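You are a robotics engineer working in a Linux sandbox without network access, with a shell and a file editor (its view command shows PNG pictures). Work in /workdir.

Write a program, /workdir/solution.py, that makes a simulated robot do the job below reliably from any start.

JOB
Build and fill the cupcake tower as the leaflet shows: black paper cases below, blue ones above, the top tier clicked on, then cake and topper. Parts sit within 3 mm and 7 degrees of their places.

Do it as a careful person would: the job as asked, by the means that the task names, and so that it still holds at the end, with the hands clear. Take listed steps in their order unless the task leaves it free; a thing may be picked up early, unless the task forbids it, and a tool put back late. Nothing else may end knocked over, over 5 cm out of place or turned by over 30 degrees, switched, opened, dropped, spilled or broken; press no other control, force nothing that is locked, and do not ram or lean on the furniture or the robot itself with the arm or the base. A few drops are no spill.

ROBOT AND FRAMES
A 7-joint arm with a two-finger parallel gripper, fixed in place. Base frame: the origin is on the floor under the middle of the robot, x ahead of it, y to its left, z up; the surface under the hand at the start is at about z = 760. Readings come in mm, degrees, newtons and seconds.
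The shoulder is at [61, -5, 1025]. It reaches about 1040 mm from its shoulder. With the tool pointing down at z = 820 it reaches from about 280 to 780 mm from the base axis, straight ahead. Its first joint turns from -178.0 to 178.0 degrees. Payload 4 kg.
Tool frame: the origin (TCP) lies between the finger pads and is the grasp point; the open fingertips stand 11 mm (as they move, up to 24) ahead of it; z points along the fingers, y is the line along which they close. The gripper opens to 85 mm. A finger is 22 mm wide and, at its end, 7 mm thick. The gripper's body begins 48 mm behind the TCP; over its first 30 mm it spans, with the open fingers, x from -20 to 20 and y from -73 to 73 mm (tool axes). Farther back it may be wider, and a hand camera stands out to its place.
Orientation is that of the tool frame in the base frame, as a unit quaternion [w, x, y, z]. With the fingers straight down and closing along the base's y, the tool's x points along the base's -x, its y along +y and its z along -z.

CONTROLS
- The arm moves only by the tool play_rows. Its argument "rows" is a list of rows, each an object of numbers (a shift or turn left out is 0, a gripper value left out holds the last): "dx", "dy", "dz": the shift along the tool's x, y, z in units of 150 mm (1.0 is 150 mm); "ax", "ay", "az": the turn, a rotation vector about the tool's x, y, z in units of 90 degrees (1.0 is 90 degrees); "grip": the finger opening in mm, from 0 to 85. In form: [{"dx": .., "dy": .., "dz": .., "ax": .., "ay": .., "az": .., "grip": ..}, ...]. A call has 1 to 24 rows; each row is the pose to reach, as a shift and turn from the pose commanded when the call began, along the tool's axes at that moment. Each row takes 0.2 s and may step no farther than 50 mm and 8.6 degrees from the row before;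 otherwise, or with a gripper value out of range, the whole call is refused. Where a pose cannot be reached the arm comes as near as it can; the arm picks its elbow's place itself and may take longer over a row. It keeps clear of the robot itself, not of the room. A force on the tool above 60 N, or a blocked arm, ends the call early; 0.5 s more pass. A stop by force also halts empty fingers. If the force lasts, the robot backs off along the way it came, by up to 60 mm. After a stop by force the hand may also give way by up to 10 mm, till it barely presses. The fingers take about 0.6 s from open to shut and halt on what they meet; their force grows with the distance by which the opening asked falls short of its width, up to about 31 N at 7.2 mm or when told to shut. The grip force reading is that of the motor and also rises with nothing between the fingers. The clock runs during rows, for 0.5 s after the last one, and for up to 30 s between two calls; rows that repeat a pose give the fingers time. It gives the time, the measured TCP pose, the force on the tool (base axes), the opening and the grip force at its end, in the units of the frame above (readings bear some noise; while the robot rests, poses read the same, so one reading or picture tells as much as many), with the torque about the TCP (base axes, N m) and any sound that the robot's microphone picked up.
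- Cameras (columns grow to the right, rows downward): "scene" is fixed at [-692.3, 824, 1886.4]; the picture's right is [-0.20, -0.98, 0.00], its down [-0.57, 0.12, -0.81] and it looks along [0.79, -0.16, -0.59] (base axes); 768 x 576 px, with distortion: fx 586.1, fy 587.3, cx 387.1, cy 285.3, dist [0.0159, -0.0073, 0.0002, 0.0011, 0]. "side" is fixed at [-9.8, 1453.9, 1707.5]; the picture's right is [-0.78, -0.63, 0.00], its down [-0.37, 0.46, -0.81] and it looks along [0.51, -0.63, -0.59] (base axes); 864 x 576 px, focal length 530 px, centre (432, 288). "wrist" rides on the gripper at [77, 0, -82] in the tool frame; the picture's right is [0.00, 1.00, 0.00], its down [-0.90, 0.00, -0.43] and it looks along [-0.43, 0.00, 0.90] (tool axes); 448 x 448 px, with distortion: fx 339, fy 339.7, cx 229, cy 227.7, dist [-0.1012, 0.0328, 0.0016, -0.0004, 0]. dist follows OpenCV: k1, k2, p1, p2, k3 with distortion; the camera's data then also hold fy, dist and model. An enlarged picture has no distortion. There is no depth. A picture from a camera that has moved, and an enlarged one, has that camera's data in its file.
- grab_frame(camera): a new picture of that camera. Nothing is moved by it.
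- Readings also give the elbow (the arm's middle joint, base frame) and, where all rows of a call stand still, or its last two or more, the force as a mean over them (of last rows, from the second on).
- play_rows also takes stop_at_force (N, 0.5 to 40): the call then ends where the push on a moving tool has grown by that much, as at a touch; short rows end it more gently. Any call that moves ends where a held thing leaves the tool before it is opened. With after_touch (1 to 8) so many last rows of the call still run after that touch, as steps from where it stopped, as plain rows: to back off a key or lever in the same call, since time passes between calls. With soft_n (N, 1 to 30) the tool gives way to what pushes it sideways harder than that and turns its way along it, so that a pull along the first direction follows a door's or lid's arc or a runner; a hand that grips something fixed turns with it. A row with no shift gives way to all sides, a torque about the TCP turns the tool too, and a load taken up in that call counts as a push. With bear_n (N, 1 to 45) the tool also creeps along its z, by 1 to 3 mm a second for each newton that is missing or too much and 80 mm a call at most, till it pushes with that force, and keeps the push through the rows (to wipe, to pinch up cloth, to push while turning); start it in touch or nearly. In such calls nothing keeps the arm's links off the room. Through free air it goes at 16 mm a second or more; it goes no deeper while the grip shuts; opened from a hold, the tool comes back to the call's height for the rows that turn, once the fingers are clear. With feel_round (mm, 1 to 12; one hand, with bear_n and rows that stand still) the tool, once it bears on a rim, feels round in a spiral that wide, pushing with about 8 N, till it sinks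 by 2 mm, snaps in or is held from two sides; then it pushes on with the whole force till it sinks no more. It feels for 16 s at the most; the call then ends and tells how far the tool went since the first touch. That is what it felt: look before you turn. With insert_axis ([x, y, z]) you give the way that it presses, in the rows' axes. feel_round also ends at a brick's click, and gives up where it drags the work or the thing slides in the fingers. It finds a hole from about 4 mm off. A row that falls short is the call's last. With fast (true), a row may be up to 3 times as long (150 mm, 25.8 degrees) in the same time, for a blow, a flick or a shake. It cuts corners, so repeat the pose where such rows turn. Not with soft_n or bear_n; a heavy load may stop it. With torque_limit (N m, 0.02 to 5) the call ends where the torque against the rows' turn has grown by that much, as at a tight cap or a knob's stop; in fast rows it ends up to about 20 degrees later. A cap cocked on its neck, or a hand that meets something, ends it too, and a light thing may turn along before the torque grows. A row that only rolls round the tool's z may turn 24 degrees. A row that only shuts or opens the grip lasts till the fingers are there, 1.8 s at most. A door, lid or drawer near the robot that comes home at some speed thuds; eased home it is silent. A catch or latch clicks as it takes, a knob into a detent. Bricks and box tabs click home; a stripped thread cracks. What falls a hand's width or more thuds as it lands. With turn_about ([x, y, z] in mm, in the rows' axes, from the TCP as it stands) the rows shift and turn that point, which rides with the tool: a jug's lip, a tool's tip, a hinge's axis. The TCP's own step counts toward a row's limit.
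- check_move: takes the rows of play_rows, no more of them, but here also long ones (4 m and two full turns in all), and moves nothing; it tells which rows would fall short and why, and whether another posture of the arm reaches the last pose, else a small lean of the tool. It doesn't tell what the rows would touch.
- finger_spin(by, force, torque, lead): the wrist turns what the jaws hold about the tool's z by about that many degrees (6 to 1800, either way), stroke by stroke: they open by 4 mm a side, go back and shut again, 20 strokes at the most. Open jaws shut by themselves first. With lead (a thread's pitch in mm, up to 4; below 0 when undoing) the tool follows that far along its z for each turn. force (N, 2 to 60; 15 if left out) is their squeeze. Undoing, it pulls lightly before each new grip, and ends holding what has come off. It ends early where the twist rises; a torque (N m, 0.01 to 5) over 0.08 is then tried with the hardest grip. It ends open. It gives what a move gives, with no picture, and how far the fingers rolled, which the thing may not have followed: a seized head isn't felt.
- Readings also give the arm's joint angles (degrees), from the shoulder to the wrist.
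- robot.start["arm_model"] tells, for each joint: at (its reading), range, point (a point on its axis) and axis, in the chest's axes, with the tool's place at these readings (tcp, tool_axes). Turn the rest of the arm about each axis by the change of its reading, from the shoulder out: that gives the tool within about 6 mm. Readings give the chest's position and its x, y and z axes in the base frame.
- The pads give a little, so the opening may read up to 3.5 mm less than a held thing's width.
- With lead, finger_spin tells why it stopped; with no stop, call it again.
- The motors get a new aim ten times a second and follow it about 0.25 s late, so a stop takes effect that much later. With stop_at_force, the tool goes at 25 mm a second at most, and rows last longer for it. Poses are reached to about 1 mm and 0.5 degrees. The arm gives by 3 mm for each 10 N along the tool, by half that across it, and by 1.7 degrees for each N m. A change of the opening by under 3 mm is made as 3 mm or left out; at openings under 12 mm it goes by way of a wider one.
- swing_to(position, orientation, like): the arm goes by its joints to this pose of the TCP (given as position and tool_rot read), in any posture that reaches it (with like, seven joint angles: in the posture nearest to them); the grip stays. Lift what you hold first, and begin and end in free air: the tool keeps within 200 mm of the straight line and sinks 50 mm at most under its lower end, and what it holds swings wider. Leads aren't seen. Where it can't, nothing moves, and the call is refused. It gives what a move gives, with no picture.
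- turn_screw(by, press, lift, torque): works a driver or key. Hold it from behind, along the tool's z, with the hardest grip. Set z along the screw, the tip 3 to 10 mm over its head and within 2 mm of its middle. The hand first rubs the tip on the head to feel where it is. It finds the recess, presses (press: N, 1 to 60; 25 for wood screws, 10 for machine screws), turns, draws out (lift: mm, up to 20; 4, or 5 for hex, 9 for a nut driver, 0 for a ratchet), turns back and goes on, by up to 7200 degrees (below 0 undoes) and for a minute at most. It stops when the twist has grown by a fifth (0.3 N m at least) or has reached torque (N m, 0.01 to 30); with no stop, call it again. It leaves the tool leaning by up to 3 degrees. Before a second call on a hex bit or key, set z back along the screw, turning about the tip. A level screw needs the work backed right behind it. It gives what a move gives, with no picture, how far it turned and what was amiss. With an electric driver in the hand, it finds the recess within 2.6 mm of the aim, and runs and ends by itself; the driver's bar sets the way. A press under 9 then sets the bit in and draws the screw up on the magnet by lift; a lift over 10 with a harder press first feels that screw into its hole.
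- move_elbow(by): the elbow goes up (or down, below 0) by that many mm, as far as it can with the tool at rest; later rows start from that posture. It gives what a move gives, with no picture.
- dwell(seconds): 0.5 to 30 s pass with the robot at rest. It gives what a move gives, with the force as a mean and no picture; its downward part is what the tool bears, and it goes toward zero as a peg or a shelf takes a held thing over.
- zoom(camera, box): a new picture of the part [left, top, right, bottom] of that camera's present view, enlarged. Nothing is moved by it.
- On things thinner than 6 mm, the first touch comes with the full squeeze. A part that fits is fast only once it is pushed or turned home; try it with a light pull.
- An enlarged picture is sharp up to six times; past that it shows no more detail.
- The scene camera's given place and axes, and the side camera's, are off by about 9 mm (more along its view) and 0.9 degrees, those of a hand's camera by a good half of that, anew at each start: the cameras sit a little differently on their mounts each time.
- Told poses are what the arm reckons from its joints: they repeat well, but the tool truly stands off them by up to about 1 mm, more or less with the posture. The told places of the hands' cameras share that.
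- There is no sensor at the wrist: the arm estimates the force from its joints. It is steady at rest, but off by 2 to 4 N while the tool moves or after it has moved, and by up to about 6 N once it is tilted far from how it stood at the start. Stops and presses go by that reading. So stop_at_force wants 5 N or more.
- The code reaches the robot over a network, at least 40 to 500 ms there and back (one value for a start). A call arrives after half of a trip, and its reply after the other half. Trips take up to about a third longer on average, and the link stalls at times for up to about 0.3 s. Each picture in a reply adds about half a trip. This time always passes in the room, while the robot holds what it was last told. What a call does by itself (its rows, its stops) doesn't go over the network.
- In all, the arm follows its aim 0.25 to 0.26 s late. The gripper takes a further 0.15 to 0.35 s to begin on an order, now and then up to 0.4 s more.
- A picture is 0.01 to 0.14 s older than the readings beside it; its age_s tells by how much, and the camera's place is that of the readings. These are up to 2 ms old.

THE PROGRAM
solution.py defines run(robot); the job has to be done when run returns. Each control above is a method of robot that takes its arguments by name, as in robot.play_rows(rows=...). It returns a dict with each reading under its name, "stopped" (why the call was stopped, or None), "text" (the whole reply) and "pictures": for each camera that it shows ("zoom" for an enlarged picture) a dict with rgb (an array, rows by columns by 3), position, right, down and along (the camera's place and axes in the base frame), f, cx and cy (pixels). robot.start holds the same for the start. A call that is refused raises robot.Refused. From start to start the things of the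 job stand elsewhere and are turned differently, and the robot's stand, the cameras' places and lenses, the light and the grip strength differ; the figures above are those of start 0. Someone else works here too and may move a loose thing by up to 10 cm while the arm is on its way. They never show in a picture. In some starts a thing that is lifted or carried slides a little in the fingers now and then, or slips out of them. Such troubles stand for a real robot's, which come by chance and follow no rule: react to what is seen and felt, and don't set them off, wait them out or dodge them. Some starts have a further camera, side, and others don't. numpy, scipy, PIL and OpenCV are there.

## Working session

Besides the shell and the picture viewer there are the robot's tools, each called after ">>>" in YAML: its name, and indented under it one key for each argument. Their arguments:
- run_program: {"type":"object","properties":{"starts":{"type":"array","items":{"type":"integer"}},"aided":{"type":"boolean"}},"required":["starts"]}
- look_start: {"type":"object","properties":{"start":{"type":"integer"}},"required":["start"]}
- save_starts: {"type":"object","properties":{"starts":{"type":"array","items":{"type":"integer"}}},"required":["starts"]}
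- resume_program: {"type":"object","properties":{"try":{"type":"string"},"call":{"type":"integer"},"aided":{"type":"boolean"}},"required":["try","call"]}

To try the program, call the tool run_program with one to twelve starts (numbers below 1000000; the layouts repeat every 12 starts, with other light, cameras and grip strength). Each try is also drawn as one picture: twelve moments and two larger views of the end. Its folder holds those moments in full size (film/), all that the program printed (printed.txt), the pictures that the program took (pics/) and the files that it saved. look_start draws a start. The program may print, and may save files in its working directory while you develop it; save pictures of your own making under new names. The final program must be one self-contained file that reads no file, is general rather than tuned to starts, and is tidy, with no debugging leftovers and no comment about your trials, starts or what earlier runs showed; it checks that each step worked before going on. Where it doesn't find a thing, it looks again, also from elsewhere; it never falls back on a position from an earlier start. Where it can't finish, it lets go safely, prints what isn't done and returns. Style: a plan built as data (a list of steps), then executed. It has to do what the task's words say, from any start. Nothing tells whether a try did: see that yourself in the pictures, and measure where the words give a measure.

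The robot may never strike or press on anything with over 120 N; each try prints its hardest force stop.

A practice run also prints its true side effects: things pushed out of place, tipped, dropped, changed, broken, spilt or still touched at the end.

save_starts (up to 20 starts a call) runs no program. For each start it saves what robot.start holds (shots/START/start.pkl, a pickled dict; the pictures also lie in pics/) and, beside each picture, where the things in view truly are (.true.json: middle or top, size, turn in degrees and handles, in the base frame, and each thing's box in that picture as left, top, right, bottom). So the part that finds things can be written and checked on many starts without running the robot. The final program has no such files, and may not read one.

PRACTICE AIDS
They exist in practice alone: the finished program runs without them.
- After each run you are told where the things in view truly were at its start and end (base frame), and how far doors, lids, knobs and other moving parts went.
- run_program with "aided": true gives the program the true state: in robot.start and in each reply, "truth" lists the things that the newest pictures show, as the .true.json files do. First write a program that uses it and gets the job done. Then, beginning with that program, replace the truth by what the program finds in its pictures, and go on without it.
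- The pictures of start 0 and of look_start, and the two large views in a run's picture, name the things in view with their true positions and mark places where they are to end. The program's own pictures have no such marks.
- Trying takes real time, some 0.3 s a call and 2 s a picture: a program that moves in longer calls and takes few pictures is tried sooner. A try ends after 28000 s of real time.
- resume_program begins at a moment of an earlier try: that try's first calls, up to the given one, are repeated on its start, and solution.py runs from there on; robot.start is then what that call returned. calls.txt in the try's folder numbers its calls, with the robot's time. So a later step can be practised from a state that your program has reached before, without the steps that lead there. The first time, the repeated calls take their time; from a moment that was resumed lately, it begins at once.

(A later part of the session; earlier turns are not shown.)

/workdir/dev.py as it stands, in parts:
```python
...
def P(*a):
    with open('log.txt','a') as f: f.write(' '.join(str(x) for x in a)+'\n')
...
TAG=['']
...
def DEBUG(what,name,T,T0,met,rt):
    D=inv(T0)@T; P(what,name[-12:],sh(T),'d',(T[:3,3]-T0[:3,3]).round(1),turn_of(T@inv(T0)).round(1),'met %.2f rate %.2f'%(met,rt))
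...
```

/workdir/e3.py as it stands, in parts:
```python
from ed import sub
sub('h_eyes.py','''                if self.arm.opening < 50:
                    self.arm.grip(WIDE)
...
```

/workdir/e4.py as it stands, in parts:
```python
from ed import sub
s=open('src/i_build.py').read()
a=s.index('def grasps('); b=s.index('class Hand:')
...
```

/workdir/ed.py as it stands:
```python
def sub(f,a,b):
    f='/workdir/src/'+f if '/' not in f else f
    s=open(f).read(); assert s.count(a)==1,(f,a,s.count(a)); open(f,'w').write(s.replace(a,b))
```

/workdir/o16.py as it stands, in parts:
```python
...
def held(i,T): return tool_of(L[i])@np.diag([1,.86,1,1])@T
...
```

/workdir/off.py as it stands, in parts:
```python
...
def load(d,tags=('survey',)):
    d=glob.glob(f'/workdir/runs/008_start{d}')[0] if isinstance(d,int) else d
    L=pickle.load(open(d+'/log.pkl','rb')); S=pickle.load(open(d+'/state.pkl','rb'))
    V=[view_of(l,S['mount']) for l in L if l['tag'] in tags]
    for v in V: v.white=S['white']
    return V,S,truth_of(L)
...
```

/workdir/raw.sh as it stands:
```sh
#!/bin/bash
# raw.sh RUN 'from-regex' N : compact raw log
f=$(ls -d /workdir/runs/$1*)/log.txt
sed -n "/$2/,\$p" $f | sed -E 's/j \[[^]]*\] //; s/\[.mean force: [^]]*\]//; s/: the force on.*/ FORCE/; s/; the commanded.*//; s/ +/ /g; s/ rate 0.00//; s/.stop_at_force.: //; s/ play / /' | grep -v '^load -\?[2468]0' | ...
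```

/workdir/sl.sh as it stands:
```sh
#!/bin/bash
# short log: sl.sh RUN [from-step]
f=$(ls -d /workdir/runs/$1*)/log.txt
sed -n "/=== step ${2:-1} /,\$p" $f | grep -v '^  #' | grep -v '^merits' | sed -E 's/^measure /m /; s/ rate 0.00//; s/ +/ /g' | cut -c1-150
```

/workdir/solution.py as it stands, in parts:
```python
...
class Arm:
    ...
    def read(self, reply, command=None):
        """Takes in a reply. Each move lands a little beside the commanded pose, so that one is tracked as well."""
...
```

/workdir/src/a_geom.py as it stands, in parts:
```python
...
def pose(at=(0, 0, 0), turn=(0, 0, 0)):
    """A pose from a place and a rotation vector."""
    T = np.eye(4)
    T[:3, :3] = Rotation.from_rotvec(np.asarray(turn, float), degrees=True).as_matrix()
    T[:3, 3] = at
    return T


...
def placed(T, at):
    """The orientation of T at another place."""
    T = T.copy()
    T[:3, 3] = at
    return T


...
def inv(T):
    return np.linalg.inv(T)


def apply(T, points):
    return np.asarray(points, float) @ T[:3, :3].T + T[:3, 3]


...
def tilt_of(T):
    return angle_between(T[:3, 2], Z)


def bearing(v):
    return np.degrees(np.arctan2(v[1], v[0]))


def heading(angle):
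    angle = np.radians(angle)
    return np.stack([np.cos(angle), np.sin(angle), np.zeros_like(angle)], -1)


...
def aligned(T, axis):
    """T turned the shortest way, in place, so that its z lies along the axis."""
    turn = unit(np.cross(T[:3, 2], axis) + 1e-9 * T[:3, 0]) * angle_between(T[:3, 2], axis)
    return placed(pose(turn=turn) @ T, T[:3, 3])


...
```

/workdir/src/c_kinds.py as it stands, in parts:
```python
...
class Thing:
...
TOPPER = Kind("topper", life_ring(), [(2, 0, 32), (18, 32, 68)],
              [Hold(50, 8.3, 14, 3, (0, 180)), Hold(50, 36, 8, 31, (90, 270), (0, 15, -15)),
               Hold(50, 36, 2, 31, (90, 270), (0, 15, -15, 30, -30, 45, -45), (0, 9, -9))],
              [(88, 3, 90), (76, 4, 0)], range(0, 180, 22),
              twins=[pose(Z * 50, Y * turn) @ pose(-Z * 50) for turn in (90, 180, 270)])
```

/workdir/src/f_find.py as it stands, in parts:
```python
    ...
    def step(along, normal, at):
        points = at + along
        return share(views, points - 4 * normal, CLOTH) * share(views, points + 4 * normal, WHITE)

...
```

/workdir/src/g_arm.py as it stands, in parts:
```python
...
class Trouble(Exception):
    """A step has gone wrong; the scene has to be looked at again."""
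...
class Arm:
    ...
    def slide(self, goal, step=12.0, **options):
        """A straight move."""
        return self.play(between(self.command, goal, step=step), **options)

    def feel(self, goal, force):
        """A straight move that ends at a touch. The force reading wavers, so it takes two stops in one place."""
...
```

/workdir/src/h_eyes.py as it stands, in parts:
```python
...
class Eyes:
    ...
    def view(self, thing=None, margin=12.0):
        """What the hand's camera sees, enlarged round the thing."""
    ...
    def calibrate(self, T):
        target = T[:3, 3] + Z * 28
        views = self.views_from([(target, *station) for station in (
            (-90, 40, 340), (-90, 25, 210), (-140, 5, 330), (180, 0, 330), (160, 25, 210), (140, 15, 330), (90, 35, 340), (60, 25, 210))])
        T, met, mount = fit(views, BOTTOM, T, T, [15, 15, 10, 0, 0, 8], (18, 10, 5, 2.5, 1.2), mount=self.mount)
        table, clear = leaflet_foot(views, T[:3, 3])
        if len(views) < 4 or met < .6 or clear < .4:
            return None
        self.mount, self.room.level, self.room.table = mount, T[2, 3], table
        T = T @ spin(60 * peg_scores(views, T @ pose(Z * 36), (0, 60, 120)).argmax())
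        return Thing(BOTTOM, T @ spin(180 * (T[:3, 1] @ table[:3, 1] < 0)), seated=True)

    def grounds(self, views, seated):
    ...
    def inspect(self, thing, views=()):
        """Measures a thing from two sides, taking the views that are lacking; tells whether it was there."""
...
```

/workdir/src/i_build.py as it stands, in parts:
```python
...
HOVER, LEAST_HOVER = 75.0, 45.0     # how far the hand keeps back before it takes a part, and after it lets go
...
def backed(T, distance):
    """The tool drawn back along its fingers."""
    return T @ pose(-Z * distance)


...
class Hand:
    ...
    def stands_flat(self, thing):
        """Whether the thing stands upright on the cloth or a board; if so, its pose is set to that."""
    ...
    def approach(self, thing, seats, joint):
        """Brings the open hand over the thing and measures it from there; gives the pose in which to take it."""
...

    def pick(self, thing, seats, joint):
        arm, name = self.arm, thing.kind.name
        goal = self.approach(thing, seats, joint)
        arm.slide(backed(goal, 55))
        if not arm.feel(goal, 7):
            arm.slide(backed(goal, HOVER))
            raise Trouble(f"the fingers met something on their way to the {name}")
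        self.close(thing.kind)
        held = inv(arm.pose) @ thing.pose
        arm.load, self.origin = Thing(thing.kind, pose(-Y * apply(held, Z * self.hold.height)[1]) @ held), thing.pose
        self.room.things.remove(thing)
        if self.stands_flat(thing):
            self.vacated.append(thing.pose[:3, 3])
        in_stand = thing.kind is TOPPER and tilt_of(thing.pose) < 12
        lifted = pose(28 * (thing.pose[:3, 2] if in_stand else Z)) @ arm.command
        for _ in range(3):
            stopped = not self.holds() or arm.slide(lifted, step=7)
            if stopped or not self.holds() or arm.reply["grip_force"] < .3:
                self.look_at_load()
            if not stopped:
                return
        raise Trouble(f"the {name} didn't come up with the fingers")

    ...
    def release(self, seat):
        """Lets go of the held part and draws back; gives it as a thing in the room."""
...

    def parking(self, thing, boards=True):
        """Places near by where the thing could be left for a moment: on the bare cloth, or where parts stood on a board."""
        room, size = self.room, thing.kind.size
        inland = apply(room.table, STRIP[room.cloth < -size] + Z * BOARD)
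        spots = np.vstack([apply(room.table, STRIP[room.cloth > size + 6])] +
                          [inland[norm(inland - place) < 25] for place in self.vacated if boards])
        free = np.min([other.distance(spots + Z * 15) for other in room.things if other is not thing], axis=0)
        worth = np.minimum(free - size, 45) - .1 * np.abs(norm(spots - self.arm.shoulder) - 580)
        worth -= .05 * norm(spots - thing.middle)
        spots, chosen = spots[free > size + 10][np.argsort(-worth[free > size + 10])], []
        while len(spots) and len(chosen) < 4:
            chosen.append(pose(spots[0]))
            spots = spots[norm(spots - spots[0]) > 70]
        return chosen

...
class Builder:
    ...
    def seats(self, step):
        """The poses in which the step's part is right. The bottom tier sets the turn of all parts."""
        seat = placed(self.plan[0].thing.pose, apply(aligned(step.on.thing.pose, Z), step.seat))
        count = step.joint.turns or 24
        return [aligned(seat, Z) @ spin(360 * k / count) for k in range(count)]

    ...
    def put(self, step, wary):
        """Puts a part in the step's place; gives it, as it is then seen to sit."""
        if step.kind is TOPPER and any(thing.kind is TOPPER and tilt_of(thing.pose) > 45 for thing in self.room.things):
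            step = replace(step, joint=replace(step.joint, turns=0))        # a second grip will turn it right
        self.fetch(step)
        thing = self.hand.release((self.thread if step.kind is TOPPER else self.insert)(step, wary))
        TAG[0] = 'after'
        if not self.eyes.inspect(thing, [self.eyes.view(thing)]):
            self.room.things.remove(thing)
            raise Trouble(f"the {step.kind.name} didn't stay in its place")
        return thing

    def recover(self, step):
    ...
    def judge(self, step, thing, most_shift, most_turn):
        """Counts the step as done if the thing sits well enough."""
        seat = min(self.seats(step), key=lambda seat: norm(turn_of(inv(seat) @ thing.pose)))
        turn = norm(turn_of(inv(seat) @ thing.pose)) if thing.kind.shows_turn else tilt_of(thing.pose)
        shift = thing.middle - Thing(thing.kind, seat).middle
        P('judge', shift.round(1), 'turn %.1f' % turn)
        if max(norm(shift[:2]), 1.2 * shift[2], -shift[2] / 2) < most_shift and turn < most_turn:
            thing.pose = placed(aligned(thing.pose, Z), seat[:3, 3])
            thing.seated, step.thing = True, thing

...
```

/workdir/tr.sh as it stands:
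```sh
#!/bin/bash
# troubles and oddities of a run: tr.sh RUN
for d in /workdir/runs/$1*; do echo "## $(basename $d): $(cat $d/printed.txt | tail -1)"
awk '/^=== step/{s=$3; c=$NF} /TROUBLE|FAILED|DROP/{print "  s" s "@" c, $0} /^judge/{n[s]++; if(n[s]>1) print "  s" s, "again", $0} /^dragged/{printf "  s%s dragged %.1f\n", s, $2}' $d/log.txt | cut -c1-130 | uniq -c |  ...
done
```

```bash
cd /workdir; export OMP_NUM_THREADS=1 OPENBLAS_NUM_THREADS=1; cat > e5.py <<'E'
from ed import sub
sub('i_build.py','''    def pick(self, thing, seats, joint):
        arm, name = self.arm, thing.kind.name
        goal = self.approach(thing, seats, joint)
        arm.slide(backed(goal, 55))
        if not arm.feel(goal, 7):
            arm.slide(backed(goal, HOVER))
            raise Trouble(f"the fingers met something on their way to the {name}")
''','''    def take(self, thing, seats, joint):
        """Closes the fingers on the thing, in a way that suits one of the seats."""
        arm = self.arm
        goal = self.approach(thing, seats, joint)
        arm.slide(backed(goal, 55))
        if not arm.feel(goal, 7):
            arm.slide(backed(goal, HOVER))
            raise Trouble(f"the fingers met something on their way to the {thing.kind.name}")
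''')
sub('i_build.py','''        self.room.things.remove(thing)
        if self.stands_flat(thing):
''','''        self.room.things.remove(thing)

    def pick(self, thing, seats, joint):
        """Takes the thing and lifts it."""
        arm = self.arm
        self.take(thing, seats, joint)
        if self.stands_flat(thing):
''')
sub('i_build.py','''raise Trouble(f"the {name} didn't come up''','''raise Trouble(f"the {thing.kind.name} didn't come up''')
sub('i_build.py','''    def parking(self''','''    def lean_back(self, thing, joint):
        """Tips a part that leans across its hole over to the wall at which its foot stands; gives it anew."""
        self.take(thing, [aligned(thing.pose, Z)], joint)
        righted = aligned(thing.pose, Z - np.radians(joint.wobble) * heading(bearing(thing.pose[:3, 2])))
        self.arm.slide(righted @ inv(thing.pose) @ self.arm.command, step=2)
        return self.release(righted)

    def parking(self''')
sub('i_build.py','''        thing = self.hand.release((self.thread if step.kind is TOPPER else self.insert)(step, wary))
        TAG[0] = 'after'
        if not self.eyes.inspect(thing, [self.eyes.view(thing)]):
            self.room.things.remove(thing)
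            raise Trouble(f"the {step.kind.name} didn't stay in its place")
        return thing
''','''        thing = self.confirm(self.hand.release((self.thread if step.kind is TOPPER else self.insert)(step, wary)))
        for _ in range(2):
            if step.joint.wobble and step.joint.turns and tilt_of(thing.pose) > step.joint.wobble + 1.7:
                P('lean back', tilt_of(thing.pose))
                thing = self.confirm(self.hand.lean_back(thing, step.joint))
        return thing

    def confirm(self, thing):
        """Measures a part that has just been let go."""
        TAG[0] = 'after'
        if not self.eyes.inspect(thing, [self.eyes.view(thing)]):
            self.room.things.remove(thing)
            raise Trouble(f"the {thing.kind.name} didn't stay in its place")
        return thing
''')
sub('i_build.py','''        shift = thing.middle - Thing(thing.kind, seat).middle
''','''        shift = apply(thing.pose, Z * 20) - apply(seat, Z * 20)
''')
E
python3 e5.py; cat exp13.py; ./raw.sh 039_start1011 '=== step 7' 60 | grep -v 'pic\|^load.*met 0.[0-3]' | head -44
```

```text
SKIP=(2,3,4,5,6,7,10,11,12,13)
def run(robot):
    robot=Spy(robot); b=Builder(robot,make_plan())
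    try:
        for i,step in list(enumerate(b.plan))+[(16,b.plan[16])]*4:
            if i in SKIP: continue
            if step.thing: step.thing.seated=False; step.thing=None
            snap(b,i); P('=== step',i,step.kind.name,'call',robot.n); f=b.carry_out(step)
            if i==0: dump(b)
            if i==16: print([t['tilt'] for t in robot.truth if 'topper' in t['name']],end=' ')
            if f: b.hand.let_go(); P('FAILED',f); print('FAILED',i,f); break
        else: print('DONE')
    finally: robot.save()
=== step 7 cupcake in a black case call 165
merits [-inf]
 #166 14 392.2 [-114.6, 711.6, 925.2] F [1.3, -1.4, 0.9] o 85.1 0.1 
 #168 22 398.1 [-50.6, 722.0, 925.5] F [-0.6, -2.0, 0.5] o 85.1 0.0 
 #169 22 403.4 [11.4, 731.4, 925.3] F [0.6, -1.9, 0.0] o 85.1 0.0 
 #170 3 404.9 [20.1, 733.2, 925.2] F [-0.7, -1.0, 0.6] o 85.1 0.0 
measure a black case [-39.2 768.1 776.7] y-133.4 t80.1 d [-0.3 -0.9 0.8] [-3.4 2.6 -0.8] met 0.75 rate 0.45
measure a black case [-39.2 768. 776.9] y-134.7 t80.4 d [-0.3 -1. 0.9] [-1.5 0.1 -1.6] met 0.77 rate 0.45
 #172 4 g=65.0 408.1 [20.0, 733.2, 924.9] F [0.1, -0.8, 0.4] o 65.3 0.1 ']
 #173 4 409.8 [-37.9, 767.6, 924.8] F [1.4, -1.4, 0.1] o 65.3 0.1 
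 #174 2 411.1 [-38.6, 767.7, 867.7] F [-0.5, -1.0, -0.4] o 65.3 0.0 
measure a black case [-39.8 768.3 776. ] y-135.2 t80.3 d [-0.6 0.3 -0.9] [ 0.1 0. -0.6] met 0.84 rate 0.70
 #176 2 413.1 [-43.8, 772.5, 846.7] F [0.8, -2.4, -0.2] o 65.3 0.0 
 #177 5 {7} 416.2 [-55.1, 787.5, 795.1] F [0.1, -2.4, 0.3] o 65.3 0.0 
 #178 20 g=40.7 421.7 [-55.0, 787.4, 795.7] F [-0.1, -2.0, 0.8] o 40.6 1.3 ']
 #179 4 423.4 [-55.2, 787.5, 823.7] F [-0.8, -1.8, -1.1] o 40.6 1.0 
 #180 4 425.1 [-54.8, 787.0, 891.9] F [-0.4, -1.6, -0.5] o 40.6 1.2 
 #181 15 429.0 [38.4, 632.7, 891.9] F [-0.1, -0.5, -0.1] o 40.6 0.8 
 #182 4 430.7 [37.9, 633.1, 830.0] F [1.9, -1.0, 0.3] o 40.6 1.5 
load a black case [28.3 -0.5 9.9] y-109.2 t79.1 d [-1.3 -0.4 -0.5] [-83.6 1.7 14.7] met 0.89
TROUBLE the cupcake in a black case can't be brought to its place
load a black case [28. -0.8 9.7] y-111.0 t78.2 d [-0.3 -0.2 -0.3] [ 0. 0.9 -0.4] met 0.91
 #185 5 {6} 435.2 [37.4, 633.7, 793.8] F [-0.7, -0.7, 3.3] o 40.6 0.9 stopped in row 4: the held thing left the tool
 #186 2 {6} 436.6 [37.5, 633.6, 793.7] F [-0.3, -3.0, 1.7] o 40.6 2.1 stopped in row 2 FORCE
 #187 4 g=57.0 438.7 [37.5, 633.8, 793.8] F [-0.3, -2.3, 0.7] o 57.6 0.0 ']
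 #188 7 441.0 [61.0, 640.8, 864.5] F [-0.3, -1.3, 0.4] o 57.6 0.1 
 #189 6 443.2 [58.3, 625.8, 1026.9] F [-0.7, -0.5, -1.1] o 57.6 0.1 
 #190 16 447.3 [425.2, 362.6, 1025.7] F [0.3, -2.9, -1.0] o 57.6 0.1 
 #191 4 g=85.0 449.4 [424.7, 362.9, 1026.4] F [-1.1, -1.7, -0.7] o 85.1 0.0 ']
 #193 22 455.3 [324.1, 427.4, 1026.1] F [0.3, -1.5, 0.8] o 85.1 0.1 
 #194 19 460.0 [236.9, 482.6, 1026.4] F [0.0, -1.4, 0.5] o 85.1 0.1 
measure bottom tier [365.3 476.5 759.6] y-44.0 t0.1 d [-0.3 -0.2 -0.1] [-0.1 -0. 0. ] met 0.90 rate 0.49
 #196 4 463.0 [253.4, 386.8, 954.0] F [-1.3, -0.7, 0.1] o 85.1 0.1 
 #198 move 0 {'by': 200} 465.2 [252.9, 386.8, 953.4] F [-0.6, -1.8, 1.1] o 85.1 0.1 ['out of reach, approached as far as
 #199 22 470.5 [304.9, 350.7, 954.0] F [-0.1, -2.6, 0.3] o 85.1 0.1 
 #200 22 475.8 [355.6, 314.3, 952.8] F [0.3, -1.5, 0.5] o 85.1 0.0 
 #201 3 477.3 [362.6, 309.0, 953.7] F [0.1, -1.4, -0.4] o 85.1 0.0 
measure a black case [347.4 402.7 780.8] y-44.0 t1.1 d [ 0.5 0. -1.9] [-1.1 0.1 -0. ] met 0.15 rate 0.02
measure a black case [347.7 402. 780.1] y-44.0 t5.0 d [ 0.8 -0.7 -2.6] [-4.9 -0.9 -0.1] met 0.15 rate 0.02
 #203 19 483.3 [92.0, 638.5, 1067.1] F [-0.9, -0.9, -0.3] o 85.1 0.1 
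 #205 7 486.3 [293.6, 573.2, 1066.6] F [-0.6, -1.5, 0.8] o 85.1 0.1 
 #207 11 490.1 [506.2, 308.1, 1066.7] F [-0.8, -0.9, 0.4] o 85.1 0.1 
 #209 9 494.1 [678.7, 86.8, 1066.6] F [-0.5, -1.2, 0.0] o 85.1 0.0 
 #211 22 500.8 [652.1, 194.9, 1067.1] F [0.7, -2.5, -0.3] o 85.1 0.1 
```

```bash
cd /workdir; export OMP_NUM_THREADS=1 OPENBLAS_NUM_THREADS=1; cat > e6.py <<'E'
from ed import sub
sub('h_eyes.py','''            return None
        arm.load.pose = inv(arm.pose) @ T
''','''            return None
        if held.kind.soft and tilt_of(T) > 45:      # how it is rolled counts only once it is upright
            T = aligned(placed(held.pose, T[:3, 3]), T[:3, 2])
        arm.load.pose = inv(arm.pose) @ T
''')
E
python3 e6.py; for r in 1011 1008 1002 1001; do echo "## $r"; grep -B22 -m1 'TROUBLE.*slipped' runs/039_start$r/log.txt | sed -E 's/j \[[^]]*\] //; s/\[.mean force: [^]]*\]//; s/: the force on.*/ FORCE/; s/; the commanded.*//; s/ +/ /g; s/ rate 0.00//; s/.stop_at_force.: //; s/ play / /' | grep -v '^load.*met 0.[0-3]' | grep -v '^slide' | cut -c1-125 | tail -11; done
```

```text
## 1011
 #227 21 559.3 [-39.8, 616.2, 933.4] F [0.0, -3.1, 2.1] o 65.3 0.0 
 #228 3 560.7 [-39.2, 615.8, 839.9] F [-0.6, -1.5, 1.5] o 65.3 0.0 
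 #229 pic 68 hover [147, 122, 321, 296]
measure a black case [ 61.1 642.4 785.2] y-67.1 t81.0 d [ 0.2 -0.9 0.6] [-0.3 0. 0.4] met 0.92 rate 0.86
 #230 2 562.8 [-23.8, 618.3, 829.9] F [-1.2, -2.3, 2.0] o 65.3 0.1 
 #231 5 {7} 565.8 [21.5, 629.1, 797.9] F [-0.1, -2.0, 1.8] o 65.3 0.0 
 #232 20 g=40.7 571.3 [21.0, 629.4, 798.4] F [-0.2, -1.8, 1.3] o 41.3 0.5 ']
 #233 4 573.0 [20.9, 628.9, 826.2] F [-1.2, -2.6, 1.9] o 40.3 0.0 stopped in row 4: the held thing left the tool
 #234 pic 69 load [80, 135, 390, 445]
load a black case [-6.8 -1.6 41.3] y94.4 t177.3 d [-19.8 -1.6 -0.9] [ 2.1 -27. -1.4] met 0.46
TROUBLE the cupcake in a black case has slipped
## 1008
merits [39.5 43.1 28.9 42. ]
 #109 4 g=65.0 241.2 [525.5, 466.6, 973.3] F [-0.3, -1.8, 1.1] o 64.8 0.0 ']
 #110 16 245.2 [164.6, 595.4, 879.4] F [1.7, -1.2, 1.0] o 64.8 0.0 
 #111 pic 34 hover [146, 142, 308, 304]
measure a black case [165.3 595.7 768.5] y-33.4 t1.0 d [0.7 0.7 0. ] [1. 0. 1.] met 0.88 rate 0.83
 #112 2 247.0 [165.1, 593.4, 859.7] F [1.2, -0.9, 1.1] o 64.8 0.1 
 #113 5 {7} 250.0 [165.4, 594.4, 803.8] F [0.1, -1.6, 1.3] o 64.8 0.0 
 #114 20 g=40.7 255.2 [165.3, 594.4, 804.1] F [0.3, -1.6, 1.0] o 40.8 0.1 ']
 #115 4 256.8 [165.1, 594.8, 832.6] F [1.0, -0.1, -0.4] o 40.8 0.0 
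 #116 pic 35 load [87, 165, 367, 445]
TROUBLE the cupcake in a black case has slipped
## 1002
 #170 move 0 {'by': 200} 369.5 [408.5, 450.7, 954.4] F [-3.1, -0.4, -0.7] o 65.3 0.0 ['out of reach, approached as far as the
 #171 22 374.5 [228.1, 647.7, 892.6] F [-2.8, 0.6, -0.6] o 65.3 0.0 
 #172 5 376.1 [186.8, 693.8, 878.9] F [-2.7, 1.2, 0.8] o 65.3 0.0 
 #173 pic 52 hover [126, 117, 320, 311]
measure a black case [189.9 707.5 768.4] y-39.7 t0.3 d [-0.3 -0.3 -0.3] [ 0. 0.3 -0.3] met 0.91 rate 0.83
 #174 2 377.3 [189.1, 696.3, 857.8] F [-1.6, 0.6, 0.1] o 65.3 0.0 
 #175 5 {7} 380.1 [189.7, 706.7, 803.9] F [-1.9, 1.2, 0.1] o 65.3 0.0 
 #176 20 g=40.7 385.1 [189.5, 706.7, 804.0] F [-1.5, 0.1, -0.4] o 41.3 0.1 ']
 #177 4 386.6 [189.8, 706.7, 832.8] F [-2.2, -0.4, 0.7] o 41.3 0.0 
 #178 pic 53 load [32, 80, 400, 448]
TROUBLE the cupcake in a black case has slipped
## 1001
merits [37.9]
 #192 4 g=52.0 407.3 [266.7, 377.8, 952.7] F [1.2, 1.6, 1.3] o 52.4 0.0 ']
 #193 move 0 {'by': 200} 408.7 [266.3, 377.7, 953.3] F [0.1, 1.4, 1.7] o 52.4 0.1 ['out of reach, approached as far as the ar
 #194 10 411.4 [554.2, 279.0, 877.9] F [1.6, 1.1, 0.3] o 52.4 0.1 
 #195 pic 54 hover [62, 54, 388, 380]
measure middle tier [553.4 279. 768.3] y45.0 t0.1 d [-0.2 0. 0.1] [-0. -0.1 -0. ] met 0.83 rate 0.97
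 #196 2 413.3 [553.4, 278.7, 858.7] F [1.6, 1.4, -0.2] o 52.0 0.0 
 #197 5 {7} 416.3 [553.2, 279.8, 804.2] F [0.8, 1.0, 1.8] o 52.0 0.0 
 #198 4 g=0.0 418.2 [553.3, 279.4, 804.3] F [0.8, 0.1, 1.5] o 31.6 43.1 ']
 #199 4 419.8 [553.1, 279.5, 832.6] F [1.8, 0.3, 0.8] o 0.0 34.3 stopped in row 4: the held thing left the tool
TROUBLE the middle tier has slipped
```

```bash
cd /workdir; cat > build.py <<'E'
import glob,re,sys
s=''.join(open(f).read() for f in sorted(glob.glob('/workdir/src/*.py')))
if not sys.argv[1:]: s=''.join(l for l in s.splitlines(True) if not re.match(r'\s*(P\(|DEBUG\(|TAG\[0\])',l))
for f in sys.argv[1:]: s+='\n\n'+open(f).read()
open('/workdir/solution.py','w').write(s.rstrip()+'\n')
E
python3 build.py dev.py exp13.py
```

```text
(no output)
```

>>> run_program:
  starts: [1002,1003,64,1013]
  aided: true

```text
start 1002: the program ran to its end; ended at 1169 s after 579 calls; force stops 0; side effects: none; picture: runs/040_start1002/film.png
truly, at the start (base frame, mm): bottom tier middle [347.0, 477.0, 784.0], turned -122.0 degrees; mini chocolate cupcake middle [80.0, 810.0, 793.0], turned -77.0 degrees; mini chocolate cupcake middle [192.0, 707.0, 793.0], turned -40.0 degrees; mini chocolate cupcake middle [85.0, 702.0, 793.0], turned -73.0 degrees; mini chocolate cupcake middle [215.0, 618.0, 793.0], turned 131.0 degrees; mini chocolate cupcake middle [-14.0, 675.0, 793.0], turned -11.0 degrees; mini chocolate cupcake middle [64.0, 567.0, 793.0], turned 70.0 degrees; mini vanilla cupcake middle [136.0, 758.0, 793.0], turned -65.0 degrees; mini vanilla cupcake middle [0.0, 780.0, 793.0], turned -161.0 degrees; mini vanilla cupcake middle [117.0, 624.0, 793.0], turned 32.0 degrees; mini vanilla cupcake middle [158.0, 544.0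, 793.0], turned 53.0 degrees; red banded pillar middle [395.0, 253.0, 806.0], turned -46.0 degrees; blue banded pillar middle [430.0, 200.0, 804.0], turned 106.0 degrees; middle tier middle [516.0, 307.0, 787.0], turned -46.0 degrees; little iced cake middle [487.0, 161.0, 791.0], turned -136.0 degrees; life ring topper middle [563.0, 94.0, 804.0], turned -46.0 degrees
truly, at the end (base frame, mm): bottom tier middle [347.0, 477.0, 784.0], turned -122.0 degrees; mini chocolate cupcake middle [80.0, 810.0, 793.0], turned -77.0 degrees; mini chocolate cupcake middle [192.0, 707.0, 793.0], turned -40.0 degrees; mini chocolate cupcake middle [85.0, 702.0, 793.0], turned -73.0 degrees; mini chocolate cupcake middle [215.0, 618.0, 793.0], turned 131.0 degrees; mini chocolate cupcake middle [-14.0, 675.0, 793.0], turned -11.0 degrees; mini chocolate cupcake middle [64.0, 567.0, 793.0], turned 70.0 degrees; mini vanilla cupcake middle [136.0, 758.0, 793.0], turned -65.0 degrees; mini vanilla cupcake middle [0.0, 780.0, 793.0], turned -161.0 degrees; mini vanilla cupcake middle [117.0, 624.0, 793.0], turned 32.0 degrees; mini vanilla cupcake middle [158.0, 544.0, 793.0], turned 53.0 degrees; red banded pillar middle [347.0, 477.0, 833.0], turned -32.0 degrees; blue banded pillar middle [347.0, 478.0, 917.0], turned -123.0 degrees; middle tier middle [348.0, 477.0, 876.0], turned -32.0 degrees; little iced cake middle [346.0, 478.0, 986.0], turned -137.0 degrees; life ring topper middle [345.0, 479.0, 1023.0], turned 59.0 degrees
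[3] [3] [2] [3] [3] DONE

start 1003: the program ran to its end; ended at 770 s after 393 calls; force stops 0; side effects: none; picture: runs/040_start1003/film.png
truly, at the start (base frame, mm): bottom tier middle [525.0, 10.0, 784.0], turned -92.0 degrees; mini chocolate cupcake middle [591.0, 419.0, 793.0], turned -125.0 degrees; mini chocolate cupcake middle [591.0, 267.0, 793.0], turned -88.0 degrees; mini chocolate cupcake middle [407.0, 459.0, 793.0], turned 169.0 degrees; mini chocolate cupcake middle [538.0, 193.0, 793.0], turned 91.0 degrees; mini chocolate cupcake middle [408.0, 373.0, 793.0], turned 5.0 degrees; mini chocolate cupcake middle [429.0, 282.0, 793.0], turned 1.0 degrees; mini vanilla cupcake middle [505.0, 367.0, 793.0], turned 173.0 degrees; mini vanilla cupcake middle [513.0, 440.0, 793.0], turned 118.0 degrees; mini vanilla cupcake middle [515.0, 267.0, 793.0], turned -109.0 degrees; mini vanilla cupcake middle [434.0, 164.0, 793.0], turned 10.0 degrees; red banded pillar middle [426.0, -185.0, 806.0], turned 127.0 degrees; blue banded pillar middle [413.0, -256.0, 804.0], turned 60.0 degrees; middle tier middle [537.0, -225.0, 787.0], turned -93.0 degrees; little iced cake middle [445.0, -333.0, 791.0], turned -93.0 degrees; life ring topper middle [415.0, -405.0, 804.0], turned -93.0 degrees
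truly, at the end (base frame, mm): bottom tier middle [525.0, 10.0, 784.0], turned -92.0 degrees; mini chocolate cupcake middle [591.0, 419.0, 793.0], turned -125.0 degrees; mini chocolate cupcake middle [591.0, 267.0, 793.0], turned -88.0 degrees; mini chocolate cupcake middle [407.0, 459.0, 793.0], turned 169.0 degrees; mini chocolate cupcake middle [538.0, 193.0, 793.0], turned 91.0 degrees; mini chocolate cupcake middle [408.0, 373.0, 793.0], turned 5.0 degrees; mini chocolate cupcake middle [429.0, 282.0, 793.0], turned 1.0 degrees; mini vanilla cupcake middle [505.0, 367.0, 793.0], turned 173.0 degrees; mini vanilla cupcake middle [513.0, 440.0, 793.0], turned 118.0 degrees; mini vanilla cupcake middle [515.0, 267.0, 793.0], turned -109.0 degrees; mini vanilla cupcake middle [434.0, 164.0, 793.0], turned 10.0 degrees; red banded pillar middle [525.0, 10.0, 833.0], turned 179.0 degrees; blue banded pillar middle [525.0, 10.0, 917.0], turned 92.0 degrees; middle tier middle [525.0, 10.0, 876.0], turned -91.0 degrees; little iced cake middle [524.0, 10.0, 986.0], turned -95.0 degrees; life ring topper middle [523.0, 11.0, 1023.0], turned -92.0 degrees
[4] [0] [3] [3] [3] DONE

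start 64: the program ran to its end; ended at 590 s after 269 calls; force stops 0; side effects: none; picture: runs/040_start64/film.png
truly, at the start (base frame, mm): bottom tier middle [463.0, 448.0, 784.0], turned -46.0 degrees; mini chocolate cupcake middle [180.0, 664.0, 793.0], turned -127.0 degrees; mini chocolate cupcake middle [296.0, 666.0, 793.0], turned -44.0 degrees; mini chocolate cupcake middle [197.0, 526.0, 793.0], turned -66.0 degrees; mini chocolate cupcake middle [342.0, 593.0, 793.0], turned 49.0 degrees; mini chocolate cupcake middle [39.0, 670.0, 793.0], turned -10.0 degrees; mini chocolate cupcake middle [127.0, 620.0, 793.0], turned -139.0 degrees; mini vanilla cupcake middle [244.0, 721.0, 793.0], turned -69.0 degrees; mini vanilla cupcake middle [136.0, 723.0, 793.0], turned -32.0 degrees; mini vanilla cupcake middle [272.0, 563.0, 793.0], turned -15.0 degrees; mini vanilla cupcake middle [280.0, 438.0, 781.0], turned 38.0 degrees; red banded pillar middle [486.0, 231.0, 806.0], turned -179.0 degrees; blue banded pillar middle [542.0, 193.0, 804.0], turned -36.0 degrees; middle tier middle [631.0, 268.0, 787.0], turned -43.0 degrees; little iced cake middle [608.0, 86.0, 791.0], turned -23.0 degrees; life ring topper middle [691.0, 59.0, 804.0], turned -43.0 degrees
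truly, at the end (base frame, mm): bottom tier middle [464.0, 448.0, 784.0], turned -25.0 degrees; mini chocolate cupcake middle [180.0, 664.0, 793.0], turned -127.0 degrees; mini chocolate cupcake middle [296.0, 666.0, 793.0], turned -44.0 degrees; mini chocolate cupcake middle [197.0, 526.0, 793.0], turned -66.0 degrees; mini chocolate cupcake middle [342.0, 593.0, 793.0], turned 49.0 degrees; mini chocolate cupcake middle [39.0, 670.0, 793.0], turned -10.0 degrees; mini chocolate cupcake middle [127.0, 620.0, 793.0], turned -139.0 degrees; mini vanilla cupcake middle [244.0, 721.0, 793.0], turned -69.0 degrees; mini vanilla cupcake middle [136.0, 723.0, 793.0], turned -32.0 degrees; mini vanilla cupcake middle [272.0, 563.0, 793.0], turned -15.0 degrees; mini vanilla cupcake middle [280.0, 438.0, 781.0], turned 38.0 degrees; red banded pillar middle [464.0, 448.0, 833.0], turned -118.0 degrees; blue banded pillar middle [542.0, 194.0, 804.0], turned -37.0 degrees; middle tier middle [464.0, 448.0, 876.0], turned -120.0 degrees; little iced cake middle [608.0, 87.0, 791.0], turned -23.0 degrees; life ring topper middle [691.0, 59.0, 804.0], turned -43.0 degrees
FAILED 8 the middle tier doesn't sit right

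start 1013: the program ran to its end; ended at 1987 s after 895 calls; force stops 0; side effects: none; picture: runs/040_start1013/film.png
truly, at the start (base frame, mm): bottom tier middle [388.0, 460.0, 784.0], turned -51.0 degrees; mini chocolate cupcake middle [-22.0, 694.0, 793.0], turned -89.0 degrees; mini chocolate cupcake middle [205.0, 669.0, 793.0], turned -44.0 degrees; mini chocolate cupcake middle [79.0, 642.0, 793.0], turned 56.0 degrees; mini chocolate cupcake middle [199.0, 551.0, 793.0], turned -178.0 degrees; mini chocolate cupcake middle [46.0, 729.0, 793.0], turned -61.0 degrees; mini chocolate cupcake middle [95.0, 564.0, 793.0], turned -36.0 degrees; mini vanilla cupcake middle [152.0, 724.0, 793.0], turned -69.0 degrees; mini vanilla cupcake middle [21.0, 599.0, 793.0], turned 67.0 degrees; mini vanilla cupcake middle [150.0, 616.0, 793.0], turned -65.0 degrees; mini vanilla cupcake middle [142.0, 498.0, 793.0], turned 70.0 degrees; red banded pillar middle [493.0, 157.0, 806.0], turned 129.0 degrees; blue banded pillar middle [627.0, 172.0, 804.0], turned -100.0 degrees; middle tier middle [553.0, 279.0, 787.0], turned -45.0 degrees; little iced cake middle [412.0, 227.0, 791.0], turned 49.0 degrees; life ring topper middle [605.0, 67.0, 804.0], turned -45.0 degrees
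truly, at the end (base frame, mm): bottom tier middle [388.0, 460.0, 784.0], turned -51.0 degrees; mini chocolate cupcake middle [-22.0, 694.0, 793.0], turned -89.0 degrees; mini chocolate cupcake middle [205.0, 669.0, 793.0], turned -44.0 degrees; mini chocolate cupcake middle [79.0, 642.0, 793.0], turned 56.0 degrees; mini chocolate cupcake middle [199.0, 551.0, 793.0], turned -178.0 degrees; mini chocolate cupcake middle [46.0, 729.0, 793.0], turned -61.0 degrees; mini chocolate cupcake middle [95.0, 564.0, 793.0], turned -36.0 degrees; mini vanilla cupcake middle [152.0, 724.0, 793.0], turned -69.0 degrees; mini vanilla cupcake middle [21.0, 599.0, 793.0], turned 67.0 degrees; mini vanilla cupcake middle [150.0, 616.0, 793.0], turned -65.0 degrees; mini vanilla cupcake middle [142.0, 498.0, 793.0], turned 70.0 degrees; red banded pillar middle [388.0, 460.0, 833.0], turned -141.0 degrees; blue banded pillar middle [388.0, 461.0, 917.0], turned -139.0 degrees; middle tier middle [388.0, 460.0, 876.0], turned -51.0 degrees; little iced cake middle [388.0, 460.0, 986.0], turned 43.0 degrees; life ring topper middle [390.0, 461.0, 1023.0], turned -51.0 degrees
[3] [4] [5] [4] [4] DONE
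```

```bash
cd /workdir; ./sl.sh 040_start64 1 | grep -v '^load.*met 0.[0-3]' | head -42; ./tr.sh 040_start1013; ./tr.sh 040_start1002; grep -c 'lean back' runs/040*/log.txt
```

```text
=== step 1 red banded pillar call 37
m anded pillar [487.5 230.8 768.9] y-0.0 t0.3 d [-0.1 -0.7 0.3] [ 0.2 -0.2 -0. ] met 1.00 rate 1.00
load anded pillar [ 0.4 0.6 64.7] y-104.8 t179.5 d [-0.1 0.4 1.3] [-0.2 -0.3 -0. ] met 0.96
peg yaw 3.0
m bottom tier [463.9 449.2 759.9] y-46.3 t0.2 d [-0. 0.1 0.2] [ 0.2 0. -0. ] met 0.77 rate 0.88
short 8.380787076049955
twist 8 4.683253310009718
short 4.384402209767245
twist 16 4.18040086516055
short 3.9779717139873583
twist 24 3.7814777781311477
short 3.5846334924101484
twist 32 3.18101053060127
short 2.8803931051716063
m anded pillar [464.7 449.4 795.7] y43.7 t0.8 d [ 0.8 0.2 -0.2] [ 0.8 -0. 0. ] met 0.88 rate 1.01
judge [ 0.7 -0.1 -0.2] turn 0.8
=== step 8 middle tier call 69
m middle tier [632.3 268.7 768.5] y47.4 t0.2 d [-0.2 -0.2 -0.1] [ 0.2 -0.2 -0.1] met 0.84 rate 0.97
load middle tier [ 0.7 -0.6 36.2] y-135.3 t179.8 d [ 0.3 -0.6 0.1] [-0.1 -0.1 -0.1] met 0.83
m bottom tier [464.7 448.7 759.9] y-46.7 t0.2 d [ 0.8 -0.4 0. ] [-0. -0. -0.4] met 0.00 rate 0.21
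TROUBLE the tower isn't where it was
load middle tier [ 0.8 -0.6 36.1] y-135.3 t179.8 d [ 0.1 -0. -0.1] [-0. -0. -0.] met 0.84
short 0.4588901495327491
m bottom tier [464.5 449.2 759.3] y-50.3 t0.2 d [ 0.6 0. -0.6] [ 0. 0. -3.9] met 0.22 rate 0.25
m middle tier [464.6 448.2 858.6] y-44.4 t0.2 d [ 0.7 -1. 0.7] [-0.2 0.1 2. ] met 0.10 rate 0.10
m middle tier [462.8 444.4 859. ] y-44.4 t2.9 d [-1.2 -4.8 1.1] [-2.3 1.8 1.9] met 0.12 rate 0.12
survey 15 15 0
m middle tier [632.5 269. 768.7] y47.6 t0.2 d [-0.1 -0.4 0. ] [-0. -0.2 0. ] met 0.80 rate 0.96
load middle tier [ 1.6 0.4 37.2] y104.7 t179.4 d [0.7 0.4 0.2] [-0.1 0.2 -0.1] met 0.76
slide 0.0 0.92
load middle tier [ 1.6 0.4 37.2] y104.7 t179.4 d [0.7 0.4 0.2] [-0.1 0.2 -0.1] met 0.76
load middle tier [ 1.6 0.4 37.2] y104.7 t179.4 d [0.7 0.4 0.2] [-0.1 0.2 -0.1] met 0.76
m bottom tier [464.6 449. 759.9] y-45.9 t0.2 d [ 0.7 -0.2 -0. ] [ 0. -0. 0.4] met 0.00 rate 0.38
short 11.21546406895311
twist -8 11.313493725316334
twist -16 11.317084549179299
twist -24 11.310084262323471
twist -32 11.52126709543893
twist -40 11.30911676056462
twist -48 11.111539511022897
twist -56 10.813482193682944
twist -64 9.910373484437287
## 040_start1013: [3] [4] [5] [4] [4] DONE
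s8 again judge [1.7 1.9 1. ] turn 0.6
s8 again judge [1.4 2.3 1.2] turn 0.6
s9 dragged -5.5
s9 dragged -0.6
s16 again judge [1.1 1.3 2.6] turn 3.3
s16 again judge [ 0.1 -0.5  2.1] turn 2.0
s16 again judge [ 0.4 -0.3  2. ] turn 1.4
s16 again judge [ 0.1 -0.2  2. ] turn 3.6
s16 again judge [-0.8  2.5  1.8] turn 3.4
s16 again judge [ 0.7 -0.4  2.2] turn 3.4
s16 again judge [1.2 0.  2.1] turn 0.8
s16 again judge [-1.3  0.8  1.8] turn 4.2
s16 again judge [-0.2 -0.4  2.8] turn 2.8
s16 again judge [-0.1  2.1  1.7] turn 3.0
s16 again judge [1.5 0.5 1.9] turn 2.4
## 040_start1002: [3] [3] [2] [3] [3] DONE
s9 dragged 4.9
s9 dragged 3.5
s9 dragged 0.5
s16 again judge [-1.5 -1.   0. ] turn 2.0
s16 again judge [-0.2 -1.7 -0.5] turn 4.2
s16 again judge [ 0.5 -0.6  0.4] turn 3.3
s16 again judge [-0.5 -0.4 -0.7] turn 3.6
s16 again judge [-0.2 -2.5 -0.3] turn 5.9
s16 again judge [-0.9 -0.4 -0.3] turn 3.5
runs/040_start1002/log.txt:8
runs/040_start1003/log.txt:2
runs/040_start1013/log.txt:13
runs/040_start64/log.txt:0
```

```bash
cd /workdir; ./raw.sh 040_start64 'peg yaw' 16 | cut -c1-150; for s in 1 8 9; do echo "== step $s"; for d in runs/03[24569]* runs/040*; do awk -v S=$s '/^=== step/{s=$3} s==S && /^short/{printf "%.1f ", $2} s==S && /^twist/{if($3<10) printf "t%d:%.1f ", $2,$3} s==S && /^dragged/{printf "d%.0f ",$2} END{printf "| "}' $d/log.txt; done | fold -w 200; echo; done
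```

```text
peg yaw 3.0
 #52 pic 20 base [0, 0, 448, 448]
measure bottom tier [463.9 449.2 759.9] y-46.3 t0.2 d [-0. 0.1 0.2] [ 0.2 0. -0. ] met 0.77 rate 0.88
 #53 2 {8} 131.3 [463.9, 449.9, 875.9] F [1.6, -0.9, 1.6] o 30.8 42.2 
 #54 2 {6} 132.9 [463.8, 449.8, 869.7] F [0.3, -0.8, 0.4] o 30.8 41.7 stopped in row 2 FORCE
 #55 1 {6} 134.2 [463.7, 449.9, 869.0] F [0.2, -0.4, -1.0] o 30.8 42.0 stopped in row 1 FORCE
short 8.380787076049955
 #56 5 {'bear_n': 5, 'insert_axis': [-0.0033883778241060964, 0.0021217318686323292, 0.9999920085428678]} 136.1 [462.9, 4
twist 8 4.683253310009718
 #57 1 {6} 137.3 [463.3, 450.0, 865.0] F [0.4, 0.6, 0.3] o 30.4 42.1 stopped in row 1 FORCE
short 4.384402209767245
 #58 5 {'bear_n': 5, 'insert_axis': [-0.009620533413137379, 0.0074546122410579525, 0.9999259343037274]} 139.2 [464.9, 45
twist 16 4.18040086516055
 #59 1 {6} 140.6 [465.1, 449.8, 864.6] F [-0.2, -0.5, 1.5] o 30.8 42.1 stopped in row 1 FORCE
short 3.9779717139873583
 #60 5 {'bear_n': 5, 'insert_axis': [0.0003020836771785197, 0.015230218770599326, 0.9998839678590968]} 142.3 [463.6, 450
== step 1
-1.3 | 6.5 t-8:1.7 -0.4 d-0 | 1.9 | -0.0 | 0.1 | -0.0 | 0.4 | 0.7 -0.3 | 0.3 | -1.1 | 0.4 | 0.0 | -0.2 | -0.3 | -0.0 | 7.9 16.4 16.1 16.8 16.9 4.7 18.8 18.8 17.9 17.8 -0.6 18.7 18.0 17.4 17.5 -1.3 20.
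6 19.6 18.3 18.0 -1.1 18.5 18.7 17.5 17.4 -0.6 | -0.2 | -0.4 | -0.7 | 0.8 0.2 | -0.4 | 0.1 | -0.5 | 0.1 | -0.2 | -0.2 | -0.4 | 0.1 | 0.1 | 0.3 0.1 | -0.7 | -0.0 | -0.7 | -0.2 | -0.2 | -0.4 | | 0.5 | -
0.5 | -0.3 | 0.1 | -0.9 | -0.2 | 1.1 | 0.0 | -0.3 | -0.7 | -0.4 | -0.2 | 0.4 | -0.0 | 0.2 | 8.4 t8:4.7 4.4 t16:4.2 4.0 t24:3.8 3.6 t32:3.2 2.9 | 
== step 8
0.2 | 0.4 | -0.7 | 0.1 | -0.2 | -0.3 | -0.6 | -0.3 | -0.1 | -0.2 | -0.3 | | -0.5 | 0.3 | -0.0 | | 0.7 | 0.3 | -0.6 | 0.1 | -0.2 | 0.0 | -0.4 | 0.9 | 0.1 | 0.8 | 0.1 | 0.8 | -0.5 | 0.7 | 0.3 | 0.1 | 0.
7 | 0.2 | -0.3 | 0.0 | | 0.6 | 0.1 | 0.6 | -0.2 | 0.3 | 0.8 | 0.4 | 0.3 | -0.3 | -0.3 | 0.3 | 0.0 | 0.1 | 0.1 | 0.4 0.2 0.5 | 0.5 11.2 t-64:9.9 9.8 t-72:1.9 0.0 10.2 t8:9.8 9.8 t16:6.4 -0.2 10.9 t16:7
.6 -0.1 11.3 t16:7.2 0.2 11.3 t16:6.2 0.2 | 
== step 9
11.8 t40:6.1 -0.1 d0 | 11.8 t-48:5.9 0.2 d0 | 12.0 t-56:7.2 -0.2 d0 | 11.3 t-16:3.6 0.1 d0 | 11.8 t-64:7.0 0.2 d2 | 12.2 t-48:3.6 0.1 d2 | 11.6 t40:9.7 9.6 t48:3.7 -0.4 d1 | -0.1 | 11.2 t-24:10.0 10.1
 t-32:2.2 -0.4 d0 | 11.6 t40:7.4 0.2 d0 | 12.1 t-40:7.2 0.2 d-1 d-0 | | 12.5 t-56:2.2 0.3 d-1 d-1 | 10.7 t8:1.2 0.4 d-1 d-1 | 11.5 t-16:4.0 0.4 d0 | | 0.2 10.3 t-8:2.9 0.3 d0 | 11.9 t40:7.0 -0.0 d-0 |
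 11.0 t32:9.9 10.0 t40:9.4 -1.1 d-1 d-1 d-1 d-1 | -0.2 d-1 | 12.0 t56:7.6 0.2 d2 d-0 | 11.8 t40:9.6 -0.5 d-1 | 11.8 t32:5.5 0.4 d-1 | 11.1 t80:6.4 0.4 d8 d2 d-0 | 11.5 t32:4.5 0.2 d0 | 12.2 t40:6.7 0.
4 d1 | 12.5 t48:4.5 0.7 d1 | 12.2 t40:6.7 0.4 d0 | 13.1 t-48:8.2 1.4 d-4 d-2 d0 | 11.4 t-40:9.7 10.0 t-48:0.4 -0.4 d-1 | 11.7 t-48:4.9 0.1 d-0 | 11.5 t80:7.7 0.4 d6 d1 d0 | 12.4 t-32:3.0 0.1 d0 | 11.3
 t-64:4.4 0.2 d-2 d-2 d-1 d1 | 1.3 11.2 t32:3.0 -0.3 d-0 | 12.3 t40:7.0 0.6 d0 | | 10.7 t8:5.6 0.2 d-1 | 10.8 t-16:5.0 0.1 d0 | 11.4 t32:6.3 -0.5 d2 d0 | -0.2 11.8 t80:1.8 0.7 d6 d3 d1 | 12.2 t40:6.6 
0.6 d0 | 11.4 t40:9.8 -0.2 d-1 | 11.5 t56:7.1 -0.1 d1 | 12.4 t56:4.7 0.6 d3 d2 d1 | 11.9 t32:5.2 0.6 d-1 | 11.7 t24:9.9 0.1 d-2 d-1 d-0 | 12.0 t32:0.3 0.3 d-1 | 11.7 t40:9.9 8.9 t48:4.4 -0.1 d-0 | 11.
4 t80:3.8 0.4 d5 d4 d1 | 11.9 t32:6.0 0.0 d0 | 9.9 t-8:9.5 9.6 t-16:9.9 10.3 t-72:9.5 9.5 t-80:7.4 -1.0 d-6 d-1 | | 
```

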